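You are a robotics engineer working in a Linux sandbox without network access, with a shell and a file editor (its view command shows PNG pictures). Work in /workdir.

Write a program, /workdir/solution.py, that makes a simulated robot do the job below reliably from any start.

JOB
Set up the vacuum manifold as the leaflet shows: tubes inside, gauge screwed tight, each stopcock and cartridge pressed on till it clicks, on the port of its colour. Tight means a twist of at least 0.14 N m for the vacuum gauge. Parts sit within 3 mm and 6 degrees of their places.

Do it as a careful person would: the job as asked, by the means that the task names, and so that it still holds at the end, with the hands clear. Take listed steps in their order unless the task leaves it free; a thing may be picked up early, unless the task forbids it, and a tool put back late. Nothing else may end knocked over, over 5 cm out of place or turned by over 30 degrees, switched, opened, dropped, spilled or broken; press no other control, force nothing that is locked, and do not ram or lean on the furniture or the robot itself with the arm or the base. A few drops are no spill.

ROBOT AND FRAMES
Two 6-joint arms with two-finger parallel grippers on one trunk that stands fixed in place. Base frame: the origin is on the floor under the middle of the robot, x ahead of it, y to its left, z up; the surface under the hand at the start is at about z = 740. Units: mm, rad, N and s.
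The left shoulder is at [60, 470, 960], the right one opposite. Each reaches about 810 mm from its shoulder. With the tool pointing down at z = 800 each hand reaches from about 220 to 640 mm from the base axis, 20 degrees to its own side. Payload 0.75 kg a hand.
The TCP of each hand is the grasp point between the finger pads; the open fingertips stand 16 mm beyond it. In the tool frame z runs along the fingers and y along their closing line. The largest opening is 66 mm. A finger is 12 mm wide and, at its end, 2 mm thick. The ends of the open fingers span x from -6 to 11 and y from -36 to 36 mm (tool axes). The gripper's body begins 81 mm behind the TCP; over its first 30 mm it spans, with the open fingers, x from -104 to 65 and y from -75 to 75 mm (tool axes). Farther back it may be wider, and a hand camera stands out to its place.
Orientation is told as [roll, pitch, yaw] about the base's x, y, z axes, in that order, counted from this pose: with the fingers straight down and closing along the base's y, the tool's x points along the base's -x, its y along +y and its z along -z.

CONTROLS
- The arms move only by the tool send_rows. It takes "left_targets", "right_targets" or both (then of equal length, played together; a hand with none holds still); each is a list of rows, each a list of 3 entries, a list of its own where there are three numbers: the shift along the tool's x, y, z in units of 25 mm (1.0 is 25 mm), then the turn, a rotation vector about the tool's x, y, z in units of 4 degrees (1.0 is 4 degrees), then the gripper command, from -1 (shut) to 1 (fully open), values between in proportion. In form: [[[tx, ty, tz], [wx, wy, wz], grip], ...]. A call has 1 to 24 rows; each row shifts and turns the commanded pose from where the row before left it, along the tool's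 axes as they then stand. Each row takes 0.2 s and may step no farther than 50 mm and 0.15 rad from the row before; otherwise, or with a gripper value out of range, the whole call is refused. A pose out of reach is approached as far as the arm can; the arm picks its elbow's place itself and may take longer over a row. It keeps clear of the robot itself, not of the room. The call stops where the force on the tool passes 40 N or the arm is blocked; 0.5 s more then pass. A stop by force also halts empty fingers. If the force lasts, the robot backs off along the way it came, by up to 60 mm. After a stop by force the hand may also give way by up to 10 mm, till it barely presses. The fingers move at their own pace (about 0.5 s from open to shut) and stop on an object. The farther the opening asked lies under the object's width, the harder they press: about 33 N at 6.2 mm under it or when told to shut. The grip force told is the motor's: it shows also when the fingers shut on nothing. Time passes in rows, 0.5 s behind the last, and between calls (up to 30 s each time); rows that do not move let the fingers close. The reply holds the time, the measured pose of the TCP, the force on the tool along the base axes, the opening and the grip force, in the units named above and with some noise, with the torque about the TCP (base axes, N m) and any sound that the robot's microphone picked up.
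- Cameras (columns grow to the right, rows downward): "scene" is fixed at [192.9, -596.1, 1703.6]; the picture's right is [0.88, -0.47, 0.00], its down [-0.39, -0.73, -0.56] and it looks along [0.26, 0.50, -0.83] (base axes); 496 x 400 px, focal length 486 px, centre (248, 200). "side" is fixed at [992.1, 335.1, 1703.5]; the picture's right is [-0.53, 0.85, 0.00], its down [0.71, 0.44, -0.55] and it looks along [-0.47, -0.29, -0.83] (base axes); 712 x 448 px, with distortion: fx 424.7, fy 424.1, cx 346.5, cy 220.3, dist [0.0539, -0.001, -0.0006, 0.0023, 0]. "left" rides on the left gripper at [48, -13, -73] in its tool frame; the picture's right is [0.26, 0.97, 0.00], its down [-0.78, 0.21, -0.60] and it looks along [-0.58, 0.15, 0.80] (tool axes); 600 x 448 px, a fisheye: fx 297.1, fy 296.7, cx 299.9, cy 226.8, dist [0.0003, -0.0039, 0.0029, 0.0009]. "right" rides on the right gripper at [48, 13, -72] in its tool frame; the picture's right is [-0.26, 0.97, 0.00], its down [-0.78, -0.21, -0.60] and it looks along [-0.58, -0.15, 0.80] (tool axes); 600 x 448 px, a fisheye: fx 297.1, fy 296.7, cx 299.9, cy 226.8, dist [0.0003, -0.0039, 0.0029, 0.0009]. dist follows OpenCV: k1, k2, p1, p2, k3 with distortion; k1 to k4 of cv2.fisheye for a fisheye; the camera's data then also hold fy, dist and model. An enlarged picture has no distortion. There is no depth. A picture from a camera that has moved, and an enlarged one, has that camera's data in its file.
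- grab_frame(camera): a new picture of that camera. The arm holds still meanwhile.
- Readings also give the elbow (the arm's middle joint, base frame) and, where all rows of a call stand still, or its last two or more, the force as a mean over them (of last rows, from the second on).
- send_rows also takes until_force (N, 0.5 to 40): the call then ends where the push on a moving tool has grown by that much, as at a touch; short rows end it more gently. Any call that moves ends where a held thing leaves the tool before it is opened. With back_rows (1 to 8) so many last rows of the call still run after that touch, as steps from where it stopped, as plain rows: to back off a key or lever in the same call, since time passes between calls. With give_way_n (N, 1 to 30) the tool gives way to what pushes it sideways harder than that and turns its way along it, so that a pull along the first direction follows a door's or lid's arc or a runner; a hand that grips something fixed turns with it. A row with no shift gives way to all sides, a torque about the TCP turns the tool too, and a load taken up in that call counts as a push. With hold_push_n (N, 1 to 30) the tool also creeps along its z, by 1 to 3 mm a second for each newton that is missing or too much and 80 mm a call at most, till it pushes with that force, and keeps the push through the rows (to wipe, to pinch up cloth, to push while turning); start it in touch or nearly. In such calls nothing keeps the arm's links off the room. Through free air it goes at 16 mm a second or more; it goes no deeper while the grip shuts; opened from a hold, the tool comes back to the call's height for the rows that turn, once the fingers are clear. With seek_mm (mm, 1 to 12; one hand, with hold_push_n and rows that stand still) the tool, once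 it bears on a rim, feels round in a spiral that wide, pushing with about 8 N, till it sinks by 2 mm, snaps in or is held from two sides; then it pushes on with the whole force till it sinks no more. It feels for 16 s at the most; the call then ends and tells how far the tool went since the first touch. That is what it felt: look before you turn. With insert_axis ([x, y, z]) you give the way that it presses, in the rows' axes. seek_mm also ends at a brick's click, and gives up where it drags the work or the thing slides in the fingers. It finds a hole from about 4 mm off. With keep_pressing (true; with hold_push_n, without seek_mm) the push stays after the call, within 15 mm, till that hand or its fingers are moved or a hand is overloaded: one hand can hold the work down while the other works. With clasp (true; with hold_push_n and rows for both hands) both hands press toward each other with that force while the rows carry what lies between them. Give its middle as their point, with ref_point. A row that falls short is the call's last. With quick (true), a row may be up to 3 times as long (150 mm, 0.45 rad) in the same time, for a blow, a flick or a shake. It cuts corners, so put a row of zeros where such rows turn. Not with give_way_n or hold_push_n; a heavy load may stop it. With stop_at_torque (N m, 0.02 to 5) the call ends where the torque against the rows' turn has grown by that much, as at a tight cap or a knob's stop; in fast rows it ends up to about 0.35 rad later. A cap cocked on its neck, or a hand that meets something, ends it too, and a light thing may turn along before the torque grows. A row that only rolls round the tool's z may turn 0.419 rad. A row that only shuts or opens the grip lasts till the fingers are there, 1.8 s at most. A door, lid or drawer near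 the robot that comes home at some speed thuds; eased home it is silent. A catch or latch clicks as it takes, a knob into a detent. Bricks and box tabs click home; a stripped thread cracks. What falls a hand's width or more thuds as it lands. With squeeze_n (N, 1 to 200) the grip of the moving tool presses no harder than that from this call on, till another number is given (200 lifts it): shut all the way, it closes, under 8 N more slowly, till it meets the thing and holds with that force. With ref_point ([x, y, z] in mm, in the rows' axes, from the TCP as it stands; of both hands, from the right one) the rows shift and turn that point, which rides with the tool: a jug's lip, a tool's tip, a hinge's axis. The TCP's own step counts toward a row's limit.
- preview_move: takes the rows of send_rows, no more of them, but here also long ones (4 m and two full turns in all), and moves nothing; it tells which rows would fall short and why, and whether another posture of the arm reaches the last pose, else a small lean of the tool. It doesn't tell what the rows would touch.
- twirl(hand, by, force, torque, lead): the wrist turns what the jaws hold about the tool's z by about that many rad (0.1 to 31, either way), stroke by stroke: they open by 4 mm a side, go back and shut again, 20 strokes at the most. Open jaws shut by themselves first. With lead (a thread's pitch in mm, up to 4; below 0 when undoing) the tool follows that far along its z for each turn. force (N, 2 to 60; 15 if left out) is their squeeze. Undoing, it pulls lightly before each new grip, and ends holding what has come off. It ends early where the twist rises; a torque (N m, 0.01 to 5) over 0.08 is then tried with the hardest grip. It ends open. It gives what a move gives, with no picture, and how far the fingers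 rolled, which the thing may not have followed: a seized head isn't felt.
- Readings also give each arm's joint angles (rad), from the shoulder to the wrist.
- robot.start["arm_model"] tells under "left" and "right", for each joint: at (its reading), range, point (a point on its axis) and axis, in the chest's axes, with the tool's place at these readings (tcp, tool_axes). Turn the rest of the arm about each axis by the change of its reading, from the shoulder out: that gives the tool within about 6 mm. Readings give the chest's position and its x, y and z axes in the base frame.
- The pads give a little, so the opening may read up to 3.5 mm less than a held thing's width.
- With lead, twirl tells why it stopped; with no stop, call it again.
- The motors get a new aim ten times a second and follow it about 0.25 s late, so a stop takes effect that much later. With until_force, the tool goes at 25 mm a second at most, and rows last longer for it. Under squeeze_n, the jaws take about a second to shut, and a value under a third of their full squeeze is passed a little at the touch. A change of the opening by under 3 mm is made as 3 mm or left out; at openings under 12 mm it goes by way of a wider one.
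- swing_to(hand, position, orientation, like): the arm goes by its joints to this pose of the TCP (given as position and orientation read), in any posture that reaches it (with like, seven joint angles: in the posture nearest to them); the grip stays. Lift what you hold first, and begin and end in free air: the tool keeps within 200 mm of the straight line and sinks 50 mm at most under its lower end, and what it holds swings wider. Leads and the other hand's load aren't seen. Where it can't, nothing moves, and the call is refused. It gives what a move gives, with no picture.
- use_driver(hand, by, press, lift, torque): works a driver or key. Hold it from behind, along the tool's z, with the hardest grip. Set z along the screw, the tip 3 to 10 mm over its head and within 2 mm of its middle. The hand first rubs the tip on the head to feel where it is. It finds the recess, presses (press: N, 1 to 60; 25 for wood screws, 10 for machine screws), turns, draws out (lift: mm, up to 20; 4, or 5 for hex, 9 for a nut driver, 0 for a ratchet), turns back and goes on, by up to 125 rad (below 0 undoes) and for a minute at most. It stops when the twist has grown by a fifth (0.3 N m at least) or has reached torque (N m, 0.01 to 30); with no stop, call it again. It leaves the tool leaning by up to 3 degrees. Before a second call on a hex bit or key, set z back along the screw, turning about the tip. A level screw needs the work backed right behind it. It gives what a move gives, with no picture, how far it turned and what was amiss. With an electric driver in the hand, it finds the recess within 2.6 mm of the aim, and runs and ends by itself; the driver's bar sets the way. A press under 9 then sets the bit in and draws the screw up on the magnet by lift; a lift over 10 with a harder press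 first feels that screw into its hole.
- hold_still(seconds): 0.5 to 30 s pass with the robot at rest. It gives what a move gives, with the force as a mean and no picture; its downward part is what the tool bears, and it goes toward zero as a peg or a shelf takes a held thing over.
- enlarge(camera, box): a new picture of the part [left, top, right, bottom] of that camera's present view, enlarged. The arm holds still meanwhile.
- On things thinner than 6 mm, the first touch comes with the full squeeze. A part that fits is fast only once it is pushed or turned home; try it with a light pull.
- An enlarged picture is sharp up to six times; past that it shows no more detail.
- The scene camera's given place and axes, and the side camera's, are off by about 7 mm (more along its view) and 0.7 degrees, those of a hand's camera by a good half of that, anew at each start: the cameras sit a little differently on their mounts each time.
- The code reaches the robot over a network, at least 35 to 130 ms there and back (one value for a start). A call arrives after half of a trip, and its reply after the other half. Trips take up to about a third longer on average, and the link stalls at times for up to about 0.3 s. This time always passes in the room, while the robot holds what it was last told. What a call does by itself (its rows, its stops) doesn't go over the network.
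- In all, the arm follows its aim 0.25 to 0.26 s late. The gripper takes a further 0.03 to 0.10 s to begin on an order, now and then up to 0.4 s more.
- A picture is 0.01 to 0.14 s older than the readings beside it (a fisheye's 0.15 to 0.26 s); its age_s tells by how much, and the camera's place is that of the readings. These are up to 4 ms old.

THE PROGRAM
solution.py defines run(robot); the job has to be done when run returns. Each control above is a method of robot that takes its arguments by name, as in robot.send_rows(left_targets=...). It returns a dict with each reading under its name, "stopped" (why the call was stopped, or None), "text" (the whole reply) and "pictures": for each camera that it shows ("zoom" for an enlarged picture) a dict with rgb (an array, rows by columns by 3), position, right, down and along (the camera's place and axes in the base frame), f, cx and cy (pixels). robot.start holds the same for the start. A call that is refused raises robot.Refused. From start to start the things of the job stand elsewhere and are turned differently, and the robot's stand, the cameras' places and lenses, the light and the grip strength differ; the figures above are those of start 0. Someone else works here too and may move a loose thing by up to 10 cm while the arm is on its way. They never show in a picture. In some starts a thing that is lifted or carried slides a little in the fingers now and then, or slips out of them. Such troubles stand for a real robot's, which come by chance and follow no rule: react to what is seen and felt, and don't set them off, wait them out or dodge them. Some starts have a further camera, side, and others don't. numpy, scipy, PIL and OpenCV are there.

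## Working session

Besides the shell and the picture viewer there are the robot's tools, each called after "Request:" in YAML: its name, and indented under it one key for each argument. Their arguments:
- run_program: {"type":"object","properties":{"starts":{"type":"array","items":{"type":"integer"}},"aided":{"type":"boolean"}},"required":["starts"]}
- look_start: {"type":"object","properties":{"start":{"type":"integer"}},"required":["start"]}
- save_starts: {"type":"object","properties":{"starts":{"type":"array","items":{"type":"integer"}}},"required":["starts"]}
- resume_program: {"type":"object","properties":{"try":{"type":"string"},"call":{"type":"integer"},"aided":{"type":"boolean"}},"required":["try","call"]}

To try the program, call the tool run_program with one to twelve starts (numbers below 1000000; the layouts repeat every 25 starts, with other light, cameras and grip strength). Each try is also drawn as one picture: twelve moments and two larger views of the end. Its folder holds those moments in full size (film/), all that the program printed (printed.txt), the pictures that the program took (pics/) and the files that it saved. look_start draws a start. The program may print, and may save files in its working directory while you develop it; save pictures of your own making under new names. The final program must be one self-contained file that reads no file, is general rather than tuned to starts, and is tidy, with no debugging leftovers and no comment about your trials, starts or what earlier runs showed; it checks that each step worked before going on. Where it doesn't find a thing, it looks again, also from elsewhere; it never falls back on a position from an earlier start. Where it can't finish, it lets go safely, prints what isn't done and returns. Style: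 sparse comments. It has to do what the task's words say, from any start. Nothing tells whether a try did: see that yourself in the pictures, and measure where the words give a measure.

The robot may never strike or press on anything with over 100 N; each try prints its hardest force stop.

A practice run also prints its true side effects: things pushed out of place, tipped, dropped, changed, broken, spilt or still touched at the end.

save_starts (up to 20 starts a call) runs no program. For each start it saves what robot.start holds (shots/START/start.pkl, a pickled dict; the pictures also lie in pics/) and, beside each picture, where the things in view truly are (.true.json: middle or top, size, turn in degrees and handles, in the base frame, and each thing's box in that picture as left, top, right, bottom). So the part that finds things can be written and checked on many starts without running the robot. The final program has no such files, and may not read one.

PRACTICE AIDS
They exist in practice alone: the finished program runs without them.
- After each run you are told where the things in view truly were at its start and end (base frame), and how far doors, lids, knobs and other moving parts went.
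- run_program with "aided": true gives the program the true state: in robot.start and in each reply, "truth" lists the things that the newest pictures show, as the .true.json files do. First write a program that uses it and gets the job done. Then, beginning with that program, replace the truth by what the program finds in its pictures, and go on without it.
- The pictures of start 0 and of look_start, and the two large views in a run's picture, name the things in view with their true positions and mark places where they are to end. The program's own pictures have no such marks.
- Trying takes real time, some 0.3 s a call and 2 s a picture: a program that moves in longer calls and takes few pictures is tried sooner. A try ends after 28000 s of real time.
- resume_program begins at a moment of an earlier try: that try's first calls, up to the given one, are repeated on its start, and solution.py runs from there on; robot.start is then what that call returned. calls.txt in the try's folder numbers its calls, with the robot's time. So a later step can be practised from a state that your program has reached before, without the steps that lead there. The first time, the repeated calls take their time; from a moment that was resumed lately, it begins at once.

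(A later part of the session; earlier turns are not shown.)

View /workdir/tmp/a.png

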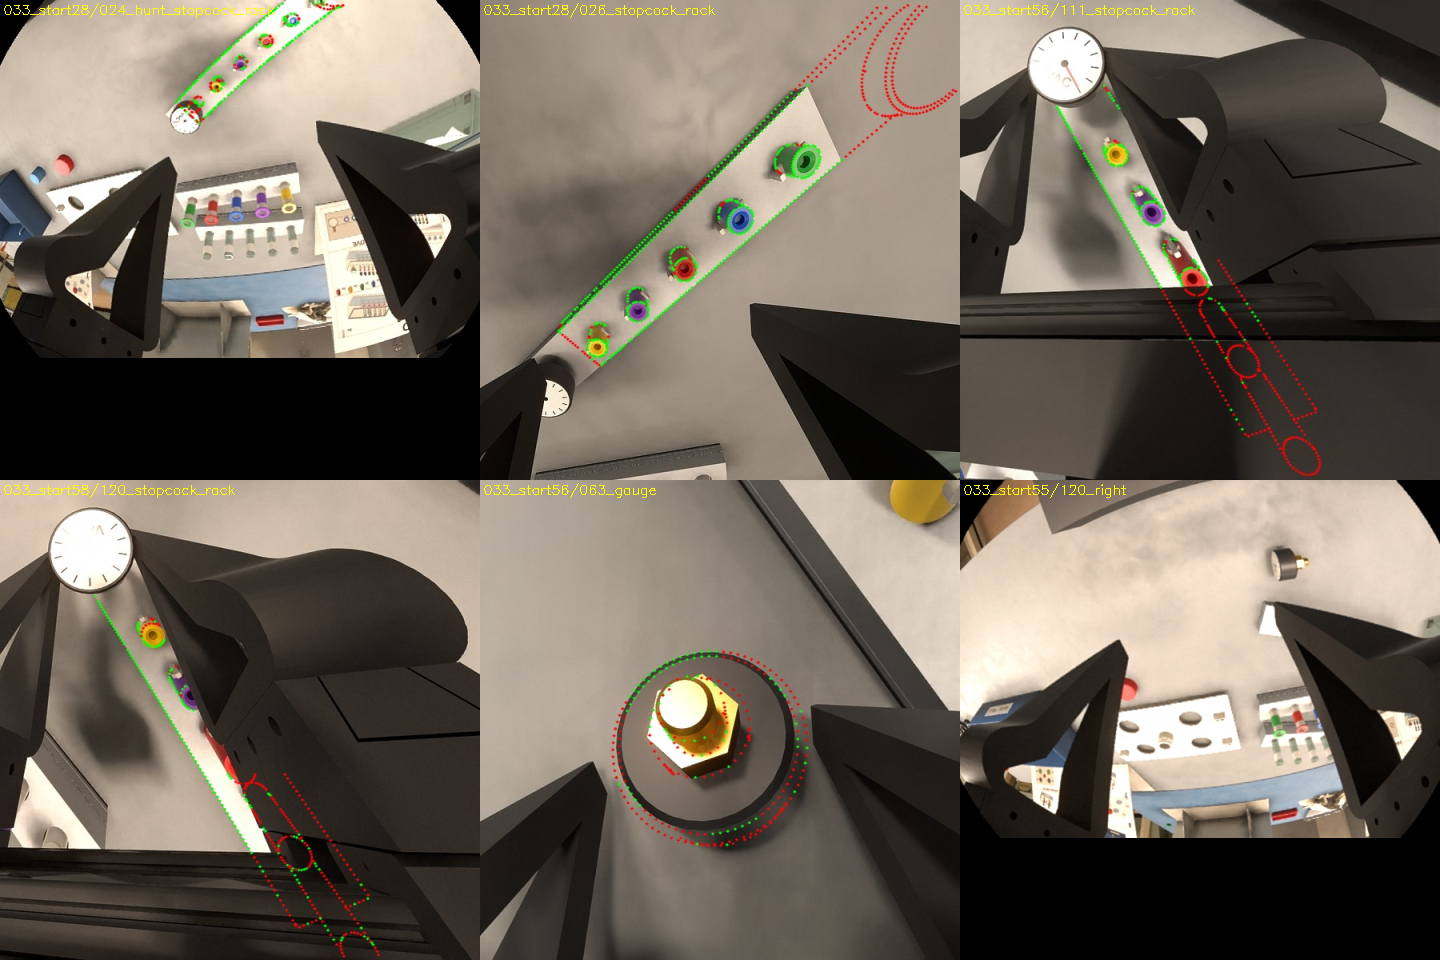

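```bash
cd /workdir && ls && wc -l src/*.py core.py dev.py && cat solution.py && df -h . | tail -1
```

```text
__pycache__
ba.py
build.sh
core.py
dev.py
kin.py
lg.sh
models.py
mont.py
pics
plot.py
runs
shots
solution.py
src
start0
t.py
t2.py
tmp
vis.py
   107 src/a_geometry.py
   215 src/b_shapes.py
   227 src/c_vision.py
   158 src/d_arm.py
   169 src/e_room.py
   316 src/f_skills.py
   215 src/g_handling.py
   474 src/h_job.py
  1881 core.py
   205 dev.py
  3967 total
import sys; sys.path.insert(0,'/workdir')
from dev import *
def run(robot):
    job=Job(Proxy(robot)); N['aided']='truth' in robot.start
    rng=np.random.default_rng(int(abs(robot.start['left_position'][1])*10))
    job.prepare(); arm=job.right; room=job.room; checkpoint(job,'prepare')
    for n in range(3):
        DROPS['gauge']=[int(rng.integers(8,24))]
        def step():
            job.take(room.cocks,('gauge',0),shift(420,-100,880),56,20)
            if DROPS['gauge']: job.travel(arm,shift(400,-120,930)@inv(arm.held.pose)@np.eye(4) if 0 else tool(0,0,(400,-120,960)))
            job.set_down(arm,arm.held.origin); room.part=None; room.cocks.parts['gauge',0]=room.cocks.slots['gauge',0]
        log('=====',n)
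        try: job.attempt(step); print('ok',N['call'])
        except Exception: log(traceback.format_exc()); print('AT',n,N['call'],traceback.format_exc()[-150:]); break
/dev/vda        252G   20G   62G  24% /
```

```bash
cd /workdir && cat src/a_geometry.py src/b_shapes.py
```

```text
"""Sets up the vacuum manifold: carrier, tubes, lid, gauge, stopcocks, cartridges.

Things are found by fitting their edges to the hand cameras' pictures, and the same fits calibrate the arms.
Lengths are in mm, poses are 4 x 4 matrices, headings and tilts are in degrees.
"""
import itertools
from contextlib import suppress

import cv2
import numpy as np
from scipy.optimize import linear_sum_assignment
from scipy.spatial import ConvexHull
from scipy.spatial.transform import Rotation

TABLE = 740.0
UP = np.array([0.0, 0.0, 1.0])
DOWN = np.diag([-1.0, 1.0, -1.0])


class Failed(Exception):
    """A step cannot be finished."""


# ---------------------------------------------------------------- geometry

def rot(vector):
    return cv2.Rodrigues(np.array(vector, float))[0]


def rotvec(R):
    axis = np.array([R[2, 1] - R[1, 2], R[0, 2] - R[2, 0], R[1, 0] - R[0, 1]]) / 2
    sine, cosine = np.linalg.norm(axis), (np.trace(R) - 1) / 2
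    if cosine < -0.9:
        return Rotation.from_matrix(R).as_rotvec()
    return axis * (np.arctan2(sine, cosine) / sine if sine > 1e-12 else 1.0)


def pose(R, position):
    T = np.eye(4)
    T[:3, :3], T[:3, 3] = R, position
    return T


def inv(T):
    return pose(T[:3, :3].T, -T[:3, :3].T @ T[:3, 3])


def shift(x=0.0, y=0.0, z=0.0):
    return pose(np.eye(3), [x, y, z])


def spin(degrees):
    return pose(rot([0, 0, np.radians(degrees)]), [0, 0, 0])


def tip(degrees):
    return pose(rot([0, np.radians(degrees), 0]), [0, 0, 0])


def twist(step):
    return pose(rot(step[3:]), step[:3])


def untwist(T):
    return np.r_[T[:3, 3], rotvec(T[:3, :3])]


def apply(T, points):
    return np.asarray(points, float) @ T[:3, :3].T + T[:3, 3]


def unit(v):
    return v / (np.linalg.norm(v, axis=-1, keepdims=True) + 1e-12)


def wrap(degrees):
    return (degrees + 180) % 360 - 180


def yaw_of(T):
    return np.degrees(np.arctan2(T[1, 0], T[0, 0]))


def lean_of(T):
    return np.degrees(np.arccos(np.clip(T[2, 2], -1, 1)))


def level(T):
    return shift(*T[:3, 3]) @ spin(yaw_of(T))


def tool(heading, tilt, position=(0, 0, 0)):
    """A tool pose whose fingers lean from straight down toward the heading."""
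    return pose(rot([0, 0, np.radians(heading)]) @ rot([0, -np.radians(tilt), 0]) @ DOWN, position)


def between(A, B, share):
    turn = rotvec(A[:3, :3].T @ B[:3, :3])
    return pose(A[:3, :3] @ rot(turn * share), A[:3, 3] + (B[:3, 3] - A[:3, 3]) * share)


def apart(A, B):
    """Distance (mm) and angle (rad) between two poses."""
    step = untwist(inv(A) @ B)
    return np.linalg.norm(step[:3]), np.linalg.norm(step[3:])


# ---------------------------------------------------------------- shapes

class Shape:
    """Edges to look for, and convex solids (as planes) that hide edges or stand in the way."""

    def __init__(self, pitch=2.5):
        self.pitch, self.weight = pitch, 1.0
        self.points, self.dirs, self.weights = np.zeros((0, 3)), np.zeros((0, 3)), np.zeros(0)
        self.flanks, self.solids, self.glass = [], [], []

    def faint(self, weight):
        """Edges added from here on count this much."""
        self.weight = weight
        return self

    def edge(self, points, dirs, weights=None):
        self.points = np.vstack([self.points, points])
        self.dirs = np.vstack([self.dirs, dirs])
        self.weights = np.r_[self.weights, np.full(len(points), self.weight) if weights is None else weights]
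        return self

    def steps(self, length):
        count = max(2, int(length / self.pitch))
        return (np.arange(count) + 0.5) / count

    def line(self, a, b):
        span = np.subtract(b, a, dtype=float)
        steps = self.steps(np.linalg.norm(span))
        return self.edge(a + np.outer(steps, span), np.tile(unit(span), (len(steps), 1)))

    def ring(self, z, r, x=0.0, y=0.0):
        angle = 2 * np.pi * self.steps(2 * np.pi * r)
        c, s = np.cos(angle), np.sin(angle)
        return self.edge(np.c_[x + r * c, y + r * s, z + 0 * c], np.c_[-s, c, 0 * c])

    def rect(self, x0, x1, y0, y1, z, corner=0.0):
        for x, y in ((x0, y0), (x1, y1)):
            self.line((x0 + corner, y, z), (x1 - corner, y, z)).line((x, y0 + corner, z), (x, y1 - corner, z))
        return self

    def posts(self, x0, x1, y0, y1, z0, z1):
        for x, y in itertools.product((x0, x1), (y0, y1)):
            self.line((x, y, z0), (x, y, z1))
        return self

    def flank(self, z0, z1, r, x=0.0, y=0.0):
        """The two sides of an upright cylinder, wherever it is seen from."""
        self.flanks += [(x, y, z0 + (z1 - z0) * step, r, self.weight) for step in self.steps(z1 - z0)]
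        return self

    def box(self, x0, x1, y0, y1, z0, z1, glass=False):
        planes = np.c_[np.vstack([-np.eye(3), np.eye(3)]), [x0, y0, z0, -x1, -y1, -z1]]
        (self.glass if glass else self.solids).append(planes)
        return self

    def drum(self, z0, z1, r, x=0.0, y=0.0, glass=False):
        angle = np.arange(12) * np.pi / 6
        c, s = np.cos(angle), np.sin(angle)
        planes = np.vstack([np.c_[c, s, 0 * c, -(0.97 * r + c * x + s * y)], [0, 0, -1, z0], [0, 0, 1, -z1]])
        (self.glass if glass else self.solids).append(planes)
        return self

    def rod(self, z0, z1, r, x=0.0, y=0.0):
        return self.drum(z0, z1, r, x, y).flank(z0, z1, r, x, y).ring(z0, r, x, y).ring(z1, r, x, y)

    def hull(self, points):
        self.solids.append(np.unique(ConvexHull(points).equations.round(6), axis=0))
        return self

    def add(self, other, x=0.0, y=0.0, z=0.0):
        offset = np.array([x, y, z], float)
        for mine, theirs in ((self.solids, other.solids), (self.glass, other.glass)):
            mine += [np.c_[p[:, :3], p[:, 3] - p[:, :3] @ offset] for p in theirs]
        self.flanks += [(a + x, b + y, c + z, r, weight) for a, b, c, r, weight in other.flanks]
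        return self.edge(other.points + offset, other.dirs, other.weights)

    def corners(self):
        """Some points on the outside, down to the foot."""
        points = self.points[::8]
        return np.vstack([points, points * [1, 1, 0]])

    def opaque(self):
        shape = Shape()
        shape.solids = self.solids + self.glass
        return shape

    def outline(self, eye):
        """Points, directions and weights of the edges as they lie for this eye."""
        x, y, z, r, weights = np.reshape(self.flanks, (-1, 5)).T
        toward = np.arctan2(eye[1] - y, eye[0] - x)
        spread = np.arccos(np.minimum(r / np.hypot(eye[0] - x, eye[1] - y), 1))
        sides = [np.c_[x + r * np.cos(a), y + r * np.sin(a), z] for a in (toward - spread, toward + spread)]
        return (np.vstack([self.points] + sides), np.vstack([self.dirs, np.tile(UP, (2 * len(x), 1))]),
                np.r_[self.weights, weights, weights])

    def hides(self, points, eye, grow):
        hidden = np.zeros(len(points), bool)
        for planes in self.solids:
            start = points @ planes[:, :3].T + planes[:, 3] - grow
            slope = planes[:, :3] @ eye + planes[:, 3] - grow - start
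            slope[np.abs(slope) < 1e-9] = 1e-9
            cross = -start / slope
            hidden |= np.where(slope < 0, cross, 0).max(1).clip(0) < np.where(slope > 0, cross, 1).min(1).clip(None, 1)
        return hidden

    def distance(self, points):
        """A lower bound on the distance from the nearest point to the solids."""
        return min([(points @ p[:, :3].T + p[:, 3]).max(1).min() for p in self.solids + self.glass], default=np.inf)


def finger_edges(gap):
    shape = Shape(1.3)
    for side in (1, -1):
        y = side * gap / 2
        shape.line((4, y, 16), (-4, y, 16))
        shape.line((5.25, y + side * 3.04, 14), (13.2, y + side * 19.9, -25))
        shape.line((-5.45, y + side * 0.09, 14), (-25.15, y + side * 5.61, -40))
    return shape


# Cuts through a finger: z, least and greatest x, inner and outer y beyond half the opening.
FINGER = [(16, -5, 5, 0, 2.2), (-25, -19.7, 13.2, 4, 19.9), (-33, -22.6, 25, 5, 30), (-62, -33, 25, 7.8, 34)]


def finger_corners(gap, side, cuts):
    return [(x, side * (gap / 2 + y), z) for z, x0, x1, y0, y1 in cuts for x in (x0, x1) for y in (y0, y1)]


def finger_solids(gap):
    shape = Shape()
    for side, i in itertools.product((1, -1), range(len(FINGER) - 1)):
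        shape.hull(finger_corners(gap, side, FINGER[i:i + 2]))
    return shape


def hand_points(gap, lens):
    """Points on the outside of a gripper with its cameras."""
    cuts = [np.array(a) + (np.array(b) - a) * t
            for a, b, n in zip(FINGER, FINGER[1:], (8, 1, 3)) for t in np.arange(n + 1) / n]
    fingers = finger_corners(gap, 1, cuts) + finger_corners(gap, -1, cuts)
    body = list(itertools.product((-30, 0, 30), np.linspace(-75, 75, 7), (-81, -111)))
    housing = list(itertools.product((-104, -70), (-25, 0, 25), (-95, -140)))
    camera = lens + np.array(list(itertools.product((-12, 3, 18), (-14, 0, 14), (7, -18))))
    return np.vstack([fingers, body, housing, camera])


PORTS = [(-100.0 + 35 * i, -15.0) for i in range(5)]
GAUGE_PORT = (100.0, -15.0)
PORT_TOP = 47.0
RIM = 105.0
TANK_FLOOR = 8.0
LID_PLUG = 13.0
HOLE_TOP = 51.0
KNOB = (0.0, 18.0, 77.0)
KNOB_TOP = (0.0, 18.0, 83.0)
BAR = (-3.0, -15.2, 29.0)


def tank_shape():
    shape = Shape().rect(-130, 130, -58, 58, RIM).rect(-121.4, 121.4, -49.1, 49.1, RIM).faint(0.5)
    for a, b in itertools.product((-110, 110), (-40, 40)):
        shape.rect(a - 10, a + 10, b - 10, b + 10, 1.5)
    for wall in ((-130, -122, -58, 58), (122, 130, -58, 58), (-130, 130, -58, -50), (-130, 130, 50, 58)):
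        shape.box(*wall, 0, RIM, glass=True).box(*wall, RIM - 2, RIM)
    return shape


def carrier_shape():
    shape = Shape().rect(-119, 119, -47, 47, 4, corner=9).box(-119, 119, -47, 47, 0, 4)
    for x, y in PORTS:
        shape.ring(HOLE_TOP, 8.7, x, y)
    block = (-117, 57, -31, 1)
    shape.rect(*block, HOLE_TOP).box(*block, 4, HOLE_TOP).faint(0.6).posts(*block, 4, HOLE_TOP)
    shape.faint(0.3).rect(*block, 24.3).rect(-119, 119, -47, 47, 1.8, corner=9).faint(0.6)
    x, y = KNOB[:2]
    shape.flank(4, 66, 6, x, y).drum(4, 70, 6, x, y).flank(70, 89.5, 9, x, y).drum(70, 89.5, 9, x, y)
    return shape.ring(92, 6.5, x, y).drum(89, 92, 6.5, x, y)


def lid_shape():
    shape = Shape().rect(-130, 130, -58, 58, 21, corner=4).box(-130, 130, -58, 58, LID_PLUG, 21)
    for (x, y), outer, inner in zip(PORTS + [GAUGE_PORT], [8.4] * 5 + [9.9], [4.6] * 5 + [6.6]):
        shape.faint(1.0).rod(36, PORT_TOP, outer, x, y).faint(0.5).ring(PORT_TOP, inner, x, y)
    bar = (-114.5, 120, -29.9, -0.5)
    return shape.rect(*bar, 36, corner=3).box(*bar, 21, 36).box(-121, 121, -49, 49, 0, LID_PLUG)


def rack_shape(x0, x1, height):
    shape = Shape().rect(x0, x1, -22, 22, height).box(x0, x1, -22, 22, 0, height)
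    return shape.faint(0.6).rect(x0, x1, -22, 22, 0).posts(x0, x1, -22, 22, 0, height)


class Kind:
    """A kind of part, standing upright with its foot at the origin."""

    def __init__(self, name, shape, length, radius, grip, slots, foot, paint=None):
        self.name, self.shape, self.length, self.radius = name, shape, length, radius
        self.grip, self.slots, self.foot, self.paint = grip, slots, foot, paint
        self.point = 0.0, 0.0, grip
        self.corners = np.vstack([Shape(6).ring(z, radius).points for z in np.linspace(0, length, 8)])


SLOTS = [-80.0, -40.0, 0.0, 40.0, 80.0]
TUBE = Kind('tube', Shape(1.5).faint(0.4).drum(0, 85, 8, glass=True).flank(8, 62, 8).rod(62, 78.2, 8).flank(78.2, 85, 8)
            .ring(85, 8), 85, 8, 70, SLOTS, 5)
LEVER = Shape().box(8.9, 12.2, -1.65, 1.65, 8.6, 28.4).hull(
    [(x, 4.2 * np.cos(a), 18.5 + 4.2 * np.sin(a)) for x in (-8, 9) for a in np.arange(12) * np.pi / 6])
STOPCOCK = Kind('stopcock', Shape(1.2).rod(9, 35, 7).drum(0, 9, 2).add(LEVER), 35, 7, 25, SLOTS, 7, (33, 5.5))
CARTRIDGE = Kind('cartridge', Shape(1.5).rod(39, 61, 7.85).rod(73, 75, 10.45).ring(75, 6.7)
                 .drum(10, 73, 7.75).drum(0, 10, 2, glass=True), 75, 7.75, 55, SLOTS, 5, (50, 7.85))
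GAUGE = Kind('gauge', Shape(1.5).rod(23, 42.2, 20).ring(43.4, 18).drum(21, 43.4, 18).faint(0.5).ring(21, 18)
             .rod(0.8, 10, 4.95).faint(0.3).flank(10, 21, 8.7).drum(10, 21, 8.2).ring(10, 8.7),
             43.4, 20, 32, [137.0], 7, (12, 8.2))
```

```bash
cd /workdir && cat src/c_vision.py
```

```text
# ---------------------------------------------------------------- vision

class View:
    """A picture, the camera's pose, and the (shape, pose in the camera, margin) of what may block the sight."""

    def __init__(self, picture, camera=np.eye(4)):
        self.camera, self.blockers = camera, []
        self.rgb = picture['rgb'].astype(np.float32)
        self.image = cv2.GaussianBlur(np.sqrt(self.rgb * 255), (0, 0), 0.7)
        self.size = np.array(self.rgb.shape[1::-1])
        self.focal = np.array([picture['f'], picture.get('fy', picture['f'])])
        self.centre = np.array([picture['cx'], picture['cy']]) - 0.5
        self.dist = picture['dist'] if picture.get('model') == 'fisheye' else None

    def project(self, points):
        if self.dist is None:
            return points[..., :2] / np.maximum(points[..., 2:], 1e-3) * self.focal + self.centre
        r = np.hypot(points[..., 0], points[..., 1]) + 1e-9
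        angle = np.arctan2(r, points[..., 2])
        bent = angle * np.polyval([*self.dist[::-1], 1], np.minimum(angle, 1.3) ** 2)
        return points[..., :2] * (bent / r)[..., None] * self.focal + self.centre

    def sample(self, pixels, image=None):
        pixels = pixels.astype(np.float32)
        return cv2.remap(self.image if image is None else image, pixels[..., 0], pixels[..., 1],
                         cv2.INTER_LINEAR, borderMode=cv2.BORDER_REPLICATE)

    def sees(self, points):
        pixels = self.project(points)
        seen = (points[:, 2] > 5) & (pixels > 4).all(1) & (pixels < self.size - 5).all(1)
        for shape, X, margin in self.blockers:
            seen[seen] = ~shape.hides(apply(inv(X), points[seen]), inv(X)[:3, 3], margin)
        return seen

    def edges(self, shape, X):
        """The shape's edges in sight: points, pixels, normals, weights, and their share of all that face the camera."""
        eye = inv(X)[:3, 3]
        points, dirs, weights = shape.outline(eye)
        facing = ~shape.hides(points, eye, -0.3)
        seen = facing & self.sees(apply(X, points))
        points, dirs, weights = points[seen], dirs[seen], weights[seen]
        pixels = self.project(apply(X, points))
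        normals = unit(self.project(apply(X, points + 0.05 * dirs)) - pixels)[:, ::-1] * [1, -1]
        keep = np.unique((pixels // 4) @ [1, 1000] * 4 + direction_bins(normals) // 2, return_index=True)[1]
        return points[keep], pixels[keep], normals[keep], weights[keep], seen.sum() / max(facing.sum(), 1)

    def nearest_edge(self, pixels, normals, span, floor):
        """How far along each normal the likeliest edge lies, and whether there is one."""
        steps = np.arange(-span - 2, span + 3.0)
        across = pixels[:, None] + steps[None, :, None] * normals[:, None]
        along = (normals[:, ::-1] * [1, -1])[:, None]
        profile = sum(self.sample(across + k * along) for k in (-1.5, 0, 1.5)) / 3
        slope = np.linalg.norm(profile[:, 2:] - profile[:, :-2], axis=-1) / 2
        before, here, after = slope[:, :-2], slope[:, 1:-1], slope[:, 2:]
        peaks = (here >= before) & (here > after) & (here > floor)
        merit = peaks * np.sqrt(here) * np.exp(-(steps[2:-2] / span) ** 2)
        best = np.arange(len(pixels)), merit.argmax(1)
        bend = np.minimum(before[best] - 2 * here[best] + after[best], -1e-6)
        found = peaks[best]
        return found * (steps[2:-2][best[1]] + (before[best] - after[best]) / (2 * bend)), found

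    def colour(self, points):
        """Median colour at the points in sight, with the cast of the light taken out; None if they are hidden."""
        seen = self.sees(points)
        if not seen.any():
            return None
        return np.median(self.sample(self.project(points[seen])[None], self.rgb)[0], axis=0) / self.white()

    def white(self):
        pixels = self.rgb[::6, ::6].reshape(-1, 3) + 1
        grey = pixels[(pixels.min(1) > 0.6 * pixels.max(1)) & (pixels.max(1) > 50) & (pixels.max(1) < 245)]
        return np.median(grey / grey.mean(1, keepdims=True), axis=0) if len(grey) > 50 else np.ones(3)


class Fit:
    """The pose X of a shape in the camera; score is the share of its edge points in sight that lie on an edge."""

    def __init__(self, view, shape, X, sigma, spans=(14, 10, 7, 5, 4, 3, 3), frame=np.eye(4), floor=2.0):
        self.X, self.score, self.share, self.count, self.total, self.info = X, 0.0, 0.0, 0, 1.0, np.zeros((6, 6))
        prior, back = inv(X @ frame), inv(frame)
        stiffness = np.diag(1 / np.square(sigma if len(sigma) == 6 else np.repeat(sigma, 3)))
        for span in spans:
            points, pixels, normals, weights, self.share = view.edges(shape, self.X)
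            if len(points) < 8:
                self.score = 0.0
                return
            offset, found = view.nearest_edge(pixels, normals, span, floor)
            goal, scale = pixels + offset[:, None] * normals, max(span / 4, 0.7)
            nudged = [view.project(apply(self.X @ frame @ twist(step) @ back, points)) for step in 1e-4 * np.eye(6)]
            slopes = ((np.array(nudged) - pixels) * normals).sum(2).T / 1e-4
            for _ in range(3):
                error = ((goal - view.project(apply(self.X, points))) * normals).sum(1)
                weight = found * weights / (1 + (error / scale) ** 2) ** 2 / (2 * scale) ** 2
                self.info = slopes.T @ (weight[:, None] * slopes)
                pull = slopes.T @ (weight * error) - stiffness @ untwist(prior @ self.X @ frame)
                self.X = self.X @ frame @ twist(np.linalg.solve(self.info + stiffness, pull)) @ back
            hits = found & (np.abs(error) < 1.1)
            self.score, self.count, self.total = hits @ weights / weights.sum(), hits.sum(), weights.sum()


def edge_maps(image, full=6.0):
    """Eight blurred maps of how clear an edge is, one for each direction of its normal."""
    gx, gy = cv2.Sobel(image, -1, 1, 0) / 8, cv2.Sobel(image, -1, 0, 1) / 8
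    slopes = [np.linalg.norm(gx * np.cos(a) + gy * np.sin(a), axis=-1) for a in np.arange(8) * np.pi / 8]
    maps = []
    for k in range(8):
        clear = cv2.dilate(np.clip((slopes[k] - slopes[(k + 4) % 8]) / full, 0, 1), np.ones((3, 3)))
        clear = cv2.GaussianBlur(clear, (0, 0), 1.5)
        maps.append(clear - cv2.blur(clear, (25, 25)))
    return np.array(maps)


def direction_bins(normals):
    return np.round(np.arctan2(normals[:, 1], normals[:, 0]) * 8 / np.pi).astype(int) % 8


def search(view, shape, height, centre, radius, yaws, count=8):
    """The likeliest poses in the room of a shape that stands level at this height."""
    cell, pad = 2.0, 90
    half = int(radius / cell) + pad
    grid = np.stack(np.meshgrid(*[np.arange(-half, half + 1) * cell + c for c in centre[:2]]), -1)
    keep = (shape.dirs[:, 2] == 0) & (shape.points[:, 2] > 1) & ~shape.hides(shape.points, np.array([0, 0, 1e4]), -0.3)
    keep = np.flatnonzero(keep)[::max(1, keep.sum() // 130)]
    points, dirs, weights = shape.points[keep], shape.dirs[keep], shape.weights[keep].tolist()
    maps = {}
    for z in np.unique(points[:, 2]):
        plane = apply(inv(view.camera), np.dstack([grid, np.full(grid.shape[:2], height + z)]))
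        seen = view.sees(plane[::4, ::4].reshape(-1, 3)).reshape(plane[::4, ::4].shape[:2]).astype(np.float32)
        seen = cv2.erode(cv2.resize(seen, grid.shape[1::-1]), np.ones((5, 5)))
        maps[z] = edge_maps(view.sample(view.project(plane))) * seen
    width = 2 * (half - pad) + 1
    found = []
    for yaw in yaws:
        cells = np.round(apply(spin(yaw), points)[:, :2] / cell).astype(int) + pad
        bins = direction_bins(apply(spin(yaw + 90), dirs))
        total = sum(weight * maps[z][k, j:j + width:2, i:i + width:2]
                    for z, k, (i, j), weight in zip(points[:, 2], bins, cells, weights))
        for _ in range(3):
            j, i = np.unravel_index(total.argmax(), total.shape)
            found.append((total[j, i], *grid[2 * j + pad, 2 * i + pad], yaw))
            total[max(j - 4, 0):j + 5, max(i - 4, 0):i + 5] = -np.inf
    best = []
    for _, x, y, yaw in sorted(found, reverse=True):
        if len(best) < count and all(np.hypot(x - a, y - b) > 15 or abs(wrap(yaw - c)) > 8 for a, b, c in best):
            best.append((x, y, yaw))
    return [shift(x, y, height) @ spin(yaw) for x, y, yaw in best]


def scan(view, shape, poses, count, reach=28):
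    """Slides each of many poses in the room level; gives those whose edges then fall best on the picture's."""
    back, found = inv(view.camera), []
    size = np.ptp(shape.points, axis=0).max() * view.focal[0] / np.linalg.norm((back @ poses[len(poses) // 2])[:3, 3])
    scale = min(90 / size, 1)
    maps = edge_maps(cv2.resize(view.image, None, fx=scale, fy=scale, interpolation=cv2.INTER_AREA), 10.0)
    maps = np.pad(maps, ((0, 0), (reach, reach), (reach, reach)))
    for T in poses:
        _, pixels, normals, weights, share = view.edges(shape, back @ T)
        if share > 0.25 and len(pixels) > 10:
            marks = list(zip(weights, direction_bins(normals), (pixels * scale).astype(int)))[::len(pixels) // 80 + 1]
            total = sum(weight * maps[k, j:j + 2 * reach + 1:2, i:i + 2 * reach + 1:2] for weight, k, (i, j) in marks)
            here, *beside = scale * view.project(apply(back, T[:3, 3] + np.eye(3, k=-1)))
            step = 2 * np.array(np.unravel_index(total.argmax(), total.shape))[::-1] - reach
            found.append((total.max() / len(marks) ** 0.8, shift(*np.linalg.solve((beside - here).T, step)) @ T))
    return [T for _, T in sorted(found, key=lambda option: -option[0])[:count]]


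def best_guesses(view, shape, X, guesses, count):
    """Of many poses of a shape near X, those whose edges fall best on the picture's."""
    maps = np.pad(edge_maps(cv2.pyrDown(view.image), 10.0), ((0, 0), (1, 1), (1, 1)))
    points, _, normals, weights, _ = view.edges(shape, X)
    bins, merits = direction_bins(normals), []
    for guess in guesses:
        i, j = (view.project(apply(guess, points)) / 2 + 1.5).astype(int).clip(0, np.array(maps.shape[:0:-1]) - 1).T
        merits.append(maps[bins, j, i] @ weights)
    return [guesses[i] for i in np.argsort(merits)[::-1][:count]]


def refit(view, shape, X, sigma, moves, frame=np.eye(4)):
    """The best fit near X; long edges alone can hold a fit at a wrong place, so the moves round it are tried too."""
    fit, centre = Fit(view, shape, X, sigma, frame=frame), X
    moves = np.array([frame @ twist(move) @ inv(frame) for move in itertools.product(*moves)])
    for _ in range(2):
        if fit.score > 0.92:
            break
        guesses = best_guesses(view, shape, centre, centre @ moves, 4)
        fits = [fit] + [Fit(view, shape, guess, sigma, (7, 5, 4, 3, 3), frame) for guess in guesses]
        most = max(fit.total for fit in fits)
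        fit = max(fits, key=lambda fit: (fit.score - 0.4) * fit.total / most - 0.003 * apart(fit.X @ frame, X @ frame)[0])
        centre = fit.X
    return fit


def best_slot(view, shape, fit, pitch):
    """A row of like parts also fits fairly well one place along or end for end, so those poses are compared."""
    turned = shift(x=shape.points[:, 0].min() + shape.points[:, 0].max()) @ spin(180)
    others = [Fit(view, shape, fit.X @ way @ shift(x=x), (5, 0.025))
              for way in (np.eye(4), turned) for x in (-pitch, 0, pitch) if pitch and fit.score < 0.9]
    return max([fit] + [other for other in others if other.score > fit.score + 0.05 and other.share > 0.5],
               key=lambda fit: fit.score)


def lever_turn(view, X):
    """How far a stopcock is turned from the pose X, by where its grey lever hides its body; None if that is unclear."""
    eye = inv(X)[:3, 3]
    angle, z = np.meshgrid(np.arctan2(eye[1], eye[0]) + np.arcsin(np.linspace(-0.9, 0.9, 48)), np.linspace(10, 33, 30))
    points = np.c_[7 * np.cos(angle.ravel()), 7 * np.sin(angle.ravel()), z.ravel()]
    points = points[view.sees(apply(X, points))]
    if len(points) < 300:
        return None
    rgb = view.sample(view.project(apply(X, points))[None], view.rgb)[0] + 4
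    tints = rgb / rgb.sum(1, keepdims=True) - 1 / 3
    body = np.median(tints, axis=0)
    grey = np.clip(1 - 2 * tints @ body / (body @ body + 1e-9), -0.5, 0.5)
    turns = np.arange(-50, 50.1, 0.5)
    merits = [LEVER.hides(apply(spin(-turn), points), apply(spin(-turn), eye), 0) @ grey for turn in turns]
    merits = np.convolve(merits, np.hanning(11) / 5, 'same')
    return turns[merits.argmax()] if merits.max() > max(0.7 * grey.clip(0).sum(), 15) else None


def saturation(rgb):
    return 1 - (rgb.min() + 4) / (rgb.max() + 4)


def hue(rgb):
    return np.arctan2(np.sqrt(3) * (rgb[1] - rgb[2]), 2 * rgb[0] - rgb[1] - rgb[2])
```

```bash
cd /workdir && cat src/d_arm.py src/e_room.py
```

```text
# ---------------------------------------------------------------- arms

JOINTS = [0, 1, 3, 4, 5, 6]
AXES = np.eye(3)[[2, 1, 1, 0, 1, 0]]  # with the arm stretched out along x
STIFFNESS = np.array([90, 122, 230, 43, 80, 20.0])  # N m / rad
FRICTION = np.array([3.2, 1.1, 6.2, 2.3, 4.2, 2.6]) / 1000  # rad
SHOULDER_FRICTION = 39.5e-6  # rad more for each mm of reach
SAG = 6.0  # N at the wrist that the motors leave to the joints' springs
OPEN = 66.0
PINCH = 12.0  # the fingers bear on a thing this far beyond the TCP


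class Stopped(Failed):
    """The robot cut a move short."""


class Lost(Failed):
    """A thing has left the fingers."""


class Arm:
    """Kinematics, calibration and command of one arm; q holds the joint angles of the pose that is read."""

    def __init__(self, robot, side):
        self.robot, self.side = robot, side
        start = robot.start
        model = start['arm_model'][side]
        points = np.vstack([np.array(model['point'])[[1, 3, 5]], model['tcp']]) + start['chest position']
        self.shoulder, self.links = points[0], np.linalg.norm(np.diff(points, axis=0), axis=1)
        self.pivots = self.shoulder + np.outer(np.r_[0, np.cumsum(self.links)][[0, 0, 1, 2, 2, 2]], [1, 0, 0])
        self.rest = tool(0, 90, self.shoulder + [self.links.sum(), 0, 0])
        self.wrist = np.array([0, 0, -self.links[2]])
        zero = self.angles(pose(np.array(model['tool_axes']).T, points[3])) - np.array(model['at'])[JOINTS]
        self.limits = np.array(model['range'])[JOINTS] + (zero * AXES[:, 1])[:, None]
        self.offsets, self.flange, self.bias = np.zeros(6), np.eye(4), np.zeros(6)
        self.grip, self.load, self.push, self.held, self.sense = OPEN, 0.0, 0.0, None, np.zeros(6)
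        self.take(start)
        self.aim = self.felt_aim()
        picture = start['pictures'][side]
        axes = Rotation.from_matrix(np.c_[picture['right'], picture['down'], picture['along']]).as_matrix()
        self.lens = inv(self.reading) @ pose(axes, picture['position'])
        self.fisheye = View(picture)

    def chain(self, q):
        T, axes, pivots = np.eye(4), [], []
        for axis, pivot, angle in zip(AXES, self.pivots, q):
            axes.append(T[:3, :3] @ axis)
            pivots.append(apply(T, pivot))
            R = rot(axis * angle)
            T = T @ pose(R, pivot - R @ pivot)
        return T @ self.rest, np.array(axes), np.array(pivots)

    def angles(self, T):
        """Joint angles of the ideal arm at the pose T, elbow up; the arm stretches out where T is too far."""
        reach = apply(T, self.wrist) - self.shoulder
        a, b, d = *self.links[:2], np.linalg.norm(reach)
        rise = np.arcsin(reach[2] / d)
        bend = np.arccos(np.clip([(a * a + d * d - b * b) / (2 * a * d), (b * b + d * d - a * a) / (2 * b * d)], -1, 1))
        waist = np.arctan2(reach[1], reach[0])
        shoulder, pitch = -rise - bend[0], -rise + bend[1]
        R = rot([0, -pitch, 0]) @ rot([0, 0, -waist]) @ T[:3, :3] @ self.rest[:3, :3].T
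        return np.array([waist, shoulder, pitch - shoulder, np.arctan2(R[1, 0], -R[2, 0]),
                         np.arccos(np.clip(R[0, 0], -1, 1)), np.arctan2(R[0, 1], R[0, 2])])

    def place(self, q=None):
        """Where the tool truly is at the readings q."""
        return self.chain((self.q if q is None else q) + self.offsets)[0] @ self.flange

    def solve(self, T):
        return self.angles(T @ inv(self.flange)) - self.offsets

    def stretch(self, T):
        return np.linalg.norm(apply(T @ inv(self.flange), self.wrist) - self.shoulder)

    def ease(self, T):
        """Positive where T is reached clear of full stretch, of the joints' ends and of the wrist's singularity."""
        q = self.solve(T)
        room = np.minimum(q - self.limits[:, 0], self.limits[:, 1] - q).min() - 0.1
        return min((595 - self.stretch(T)) / 30, (q[4] - 0.25) / 0.3, room / 0.2, (1.7 - abs(q[3])) / 0.5)

    def bearing(self, point):
        return np.degrees(np.arctan2(point[1] - self.shoulder[1], point[0] - self.shoulder[0]))

    def take(self, reply):
        self.reply = reply
        turn = Rotation.from_euler('xyz', reply[self.side + '_orientation']).as_matrix()
        self.reading = pose(turn @ DOWN, reply[self.side + '_position'])
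        self.q = self.angles(self.reading)
        self.gap = reply[self.side + '_finger_gap']

    def give(self, q, force, point=None):
        """How far the joints' springs give under a force at a point (the wrist, if none is named)."""
        _, axes, pivots = self.chain(q)
        levers = (pivots[4] if point is None else point) - pivots
        return np.cross(axes, levers) @ force / 1000 / STIFFNESS

    def felt_aim(self):
        """The commanded pose, worked out from the motors' load."""
        force = self.reply.get(self.side + '_mean force') or self.reply[self.side + '_contact_force']
        torque = self.chain(self.q)[1] @ self.reply[self.side + '_wrist_torque'] / STIFFNESS
        return self.chain(self.q + self.give(self.q, SAG * UP - force) - torque)[0]

    def lead(self, q, sense, push=0.0):
        """The command that holds the joints at q while they slide in this sense and the fingers push downward."""
        pinch, wrist = apply(self.chain(q)[0], [(0, 0, PINCH), self.wrist])
        friction = FRICTION + np.eye(6)[1] * SHOULDER_FRICTION * np.hypot(*(wrist - self.shoulder)[:2])
        return q + self.give(q, SAG * UP) + self.give(q, (self.load - push) * UP, pinch) + friction * sense + self.bias

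    def rows_to(self, command):
        goal, start = self.chain(command)[0], self.aim
        far, angle = apart(start, goal)
        count = int(max(far / 45, angle / 0.14)) + 1
        rows = []
        for i in range(count):
            T = between(start, goal, (i + 1) / count)
            step = untwist(inv(self.aim) @ T)
            rows.append([list(step[:3] / 25), list(np.degrees(step[3:]) / 4), 2 * self.grip / OPEN - 1])
            self.aim = T
        return rows

    def still(self, count):
        return [[[0, 0, 0], [0, 0, 0], 2 * self.grip / OPEN - 1]] * count

    def rows_along(self, path, push=0.0):
        """Rows that lead the joints through the path, with their friction taken up beforehand."""
        steps = np.diff([self.q, *path], axis=0)
        senses = np.clip(steps * min(len(path), 4) / 0.002, -1, 1)
        rows = self.rows_to(self.lead(self.q, 0.7 * senses[0], self.push))
        for q, sense, force in zip(path, senses, np.broadcast_to(push, len(path))):
            rows += self.rows_to(self.lead(q, sense, force))
            self.push = force
        self.sense = np.where(np.abs(path[-1] - self.q) > 0.008, np.trunc(senses[-1]), 0)
        return rows

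    def learn(self):
        """Corrects the command's drift, and the model of the joints' lag, by where a free move came to rest."""
        if not self.load:
            self.aim = between(self.aim, self.felt_aim(), 0.25)
        miss = self.angles(self.aim) - self.lead(self.q, self.sense)
        self.bias += 0.25 * np.clip(miss, -0.012, 0.012) * np.abs(self.sense)

    def line(self, poses, step):
        """Joint angles along straight lines of the tool from pose to pose."""
        path = []
        for start, goal in zip(poses, poses[1:]):
            far, angle = apart(start, goal)
            count = int(max(far, angle * 250) / step) + 1
            path += [self.solve(between(start, goal, (i + 1) / count)) for i in range(count)]
        return path

    def outline(self, gap=None):
        """Points on the hand and on what it holds, in the tool's frame."""
        points = hand_points(self.gap if gap is None else gap, self.lens[:3, 3])
        if self.held:
            points = np.vstack([points, apply(self.held.pose, self.held.corners)])
        return points


# ---------------------------------------------------------------- the room

class Thing:
    """A thing with the parts that stand in it; spot is its x, y, z and yaw. It stands level unless it has fallen."""

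    def __init__(self, name, body, turns=360, pitch=0):
        self.name, self.body, self.turns, self.pitch = name, body, turns, pitch
        self.parts, self.slots, self.hues, self.order = {}, {}, {}, None
        self.spot, self.last, self.height, self.carried, self.fallen = None, None, TABLE, False, False
        self.middle = shift(z=(body.points[:, 2].max() + body.points[:, 2].min()) / 2)

    @property
    def pose(self):
        return self.last if self.fallen else shift(*self.spot[:3]) @ spin(self.spot[3])

    def put(self, T):
        self.spot, self.last = np.array([T[0, 3], T[1, 3], self.height, yaw_of(T), self.height]), T

    def stand(self, T, height):
        self.height, self.carried, self.fallen = height, False, False
        self.put(T)

    def drop(self, T):
        self.height, self.carried, self.fallen = TABLE, False, True
        self.put(T)

    def rests(self):
        """The ways in which it may lie turned after a fall."""
        tilts = [tip(lean) for lean in (0, -10, 10, -22, 22)] + [spin(90) @ tip(lean) @ spin(-90) for lean in (-20, 20)]
        return [spin(self.spot[3] + yaw) @ tilt for yaw in range(-32, 33, 8) for tilt in tilts]

    def credit(self, view, X):
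        return 1.0

    def shape(self, without=None):
        shape = Shape().add(self.body)
        for key, (kind, position) in self.parts.items():
            if key != without:
                shape.add(kind.shape, *position)
        return shape

    def fill(self, kind):
        self.slots.update({(kind.name, i): (kind, (x, 0, kind.foot)) for i, x in enumerate(kind.slots)})
        self.parts = dict(self.slots)
        return self


class Part(Thing):
    """A part that is out of its rack."""

    def __init__(self, kind):
        super().__init__(kind.name, kind.shape)
        self.kind = kind

    def rests(self):
        return [tip(0), tip(180)] + [spin(yaw) @ tip(lean) for yaw in range(0, 360, 12) for lean in (60, 90)]

    def credit(self, view, X):
        """Tells one end from the other by whether the paint or brass shows where it should."""
        if self.kind.paint is None:
            return 1.0
        ring = Shape(1).ring(*self.kind.paint).points
        ring = ring[~self.body.hides(ring, inv(X)[:3, 3], -2)] * [0.85, 0.85, 1]
        colour = view.colour(apply(X, ring)) if len(ring) > 10 else None
        return 0.5 if colour is None else float(saturation(colour) > 0.35)


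class Held:
    """What a hand holds: the thing, where it stood, its pose in the tool's frame, and the point that is pinched."""

    def __init__(self, thing, origin, held_pose, point, corners):
        self.thing, self.name, self.shape = thing, thing.name, thing.body
        self.pose, self.point, self.corners = held_pose, point, corners
        self.origin, self.last, self.cover, self.fast, self.lost = origin, origin, thing.body.opaque(), False, False


class Room:
    """What is known of the things, and the sightings from which their places and the arms' errors are estimated."""

    def __init__(self, arms):
        self.arms, self.sightings = arms, []
        self.tank = Thing('tank', tank_shape(), 180)
        self.carrier = Thing('tube carrier', carrier_shape(), 360, 35)
        self.lid = Thing('lid', lid_shape(), 360, 35)
        self.tubes = Thing('tube rack', rack_shape(-105, 105, 32.5), 180, 40).fill(TUBE)
        self.cocks = Thing('stopcock rack', rack_shape(-103, 167, 16), 360, 40).fill(STOPCOCK).fill(GAUGE)
        self.cartridges = Thing('cartridge rack', rack_shape(-105, 105, 27.6), 180, 40).fill(CARTRIDGE)
        self.things = [self.tank, self.carrier, self.lid, self.cocks, self.cartridges, self.tubes]
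        self.part = None  # the part that is out of its rack and not yet in its place

    def standing(self):
        things = self.things + [self.part] * bool(self.part and self.part.fallen)
        return [thing for thing in things if thing.spot is not None and not thing.carried]

    def lying(self, thing, places):
        """Poses in which a fallen thing may lie at these places: on the table, or in or on the tank."""
        turns = [R @ inv(thing.middle) for R in thing.rests()]
        lows = [apply(R, thing.body.points)[:, 2].min() for R in turns]
        return [shift(x, y, TABLE + support - low) @ R for x, y in places for R, low in zip(turns, lows) for support in
                ((5, 45, 85, 120) if (np.abs(apply(inv(self.tank.pose), [x, y, 0])[:2]) < [150, 80]).all() else [0])]

    def put(self, thing, T):
        """Notes a thing's new place; the tank and what is set into it go together."""
        stack = [other for other in self.standing() if other is self.tank or other.height > TABLE]
        for other in stack if thing in stack else [thing]:
            other.put(T)

    def forget(self, thing):
        self.sightings = [sighting for sighting in self.sightings if sighting[2] is not thing.spot]
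        thing.spot, thing.hues = None, {}

    def vacant(self, thing, T):
        """Whether the thing could stand at T without running through another."""
        middle = apply(T, [(x, 0, 0) for x in (-80, 0, 80)])
        return not any((np.abs(apply(inv(other.pose), middle)[:, :2]) < [100, 30]).all(1).any()
                       for other in self.standing() if other is not thing and other.height == thing.height)

    def obstacles(self, skip=(), without=None):
        """A function that tells how near some points come to the table and to the things."""
        solids = [(inv(thing.pose), thing.shape(without)) for thing in self.standing() if thing not in skip]

        def clearance(points, table=True):
            least = points[:, 2].min() - TABLE if table else np.inf
            for T, shape in solids:
                local = apply(T, points)
                near = local[(np.abs(local - [20, 0, 60]) < [200, 110, 130]).all(1)]
                if len(near):
                    least = min(least, shape.distance(near))
            return least
        return clearance

    def record(self, arm, thing, fit):
        spread = np.linalg.inv(fit.info + np.diag([1e-4] * 3 + [1] * 3)) + np.diag([1.0] * 3 + [0.003 ** 2] * 3)
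        self.sightings = self.sightings[-89:] + [(arm, arm.q.copy(), thing.spot, fit.X, np.linalg.inv(spread))]
        self.calibrate()

    def calibrate(self):
        spots = list({id(spot): spot for _, _, spot, _, _ in self.sightings}.values())
        size = 12 * len(self.arms) + 4 * len(spots)
        column = {id(spot): 12 * len(self.arms) + 4 * i for i, spot in enumerate(spots)}
        sigma = np.r_[([0.015] * 6 + [4.0] * 3 + [0.025] * 3) * len(self.arms), [1e3, 1e3, 1.5, 1e2] * len(spots)]
        for round_ in range(4):
            state = [np.r_[arm.offsets, untwist(arm.flange)] for arm in self.arms]
            state += [[0, 0, spot[2] - spot[4], 0] for spot in spots]
            normal, pull = np.diag(sigma ** -2), -np.concatenate(state) / sigma ** 2
            for arm, q, spot, X, weight in self.sightings:
                T, axes, pivots = arm.chain(q + arm.offsets)
                T = T @ arm.flange
                stand = shift(*spot[:3]) @ spin(spot[3])
                error = untwist(inv(T @ arm.lens @ X) @ stand)
                turns = np.vstack([axes, np.zeros((3, 3)), T[:3, :3].T])
                moves = np.cross(turns, spot[:3] - np.vstack([pivots, np.tile(T[:3, 3], (6, 1))]))
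                moves[6:9] = T[:3, :3].T
                turns = np.vstack([-turns, np.zeros((3, 3)), np.radians(UP)])
                moves = np.vstack([-moves, np.eye(3), np.zeros(3)])
                slopes = np.c_[moves @ stand[:3, :3], turns @ stand[:3, :3]]
                if round_:
                    weight = weight / (1 + error @ weight @ error / 12)
                index = np.r_[12 * self.arms.index(arm) + np.arange(12), column[id(spot)] + np.arange(4)]
                normal[np.ix_(index, index)] += slopes @ weight @ slopes.T
                pull[index] -= slopes @ weight @ error
            step = np.linalg.solve(normal, pull)
            for i, arm in enumerate(self.arms):
                arm.offsets = arm.offsets + step[12 * i:12 * i + 6]
                arm.flange = arm.flange @ twist(step[12 * i + 6:12 * i + 12])
            for spot in spots:
                spot[:4] += step[column[id(spot)]:column[id(spot)] + 4]
```

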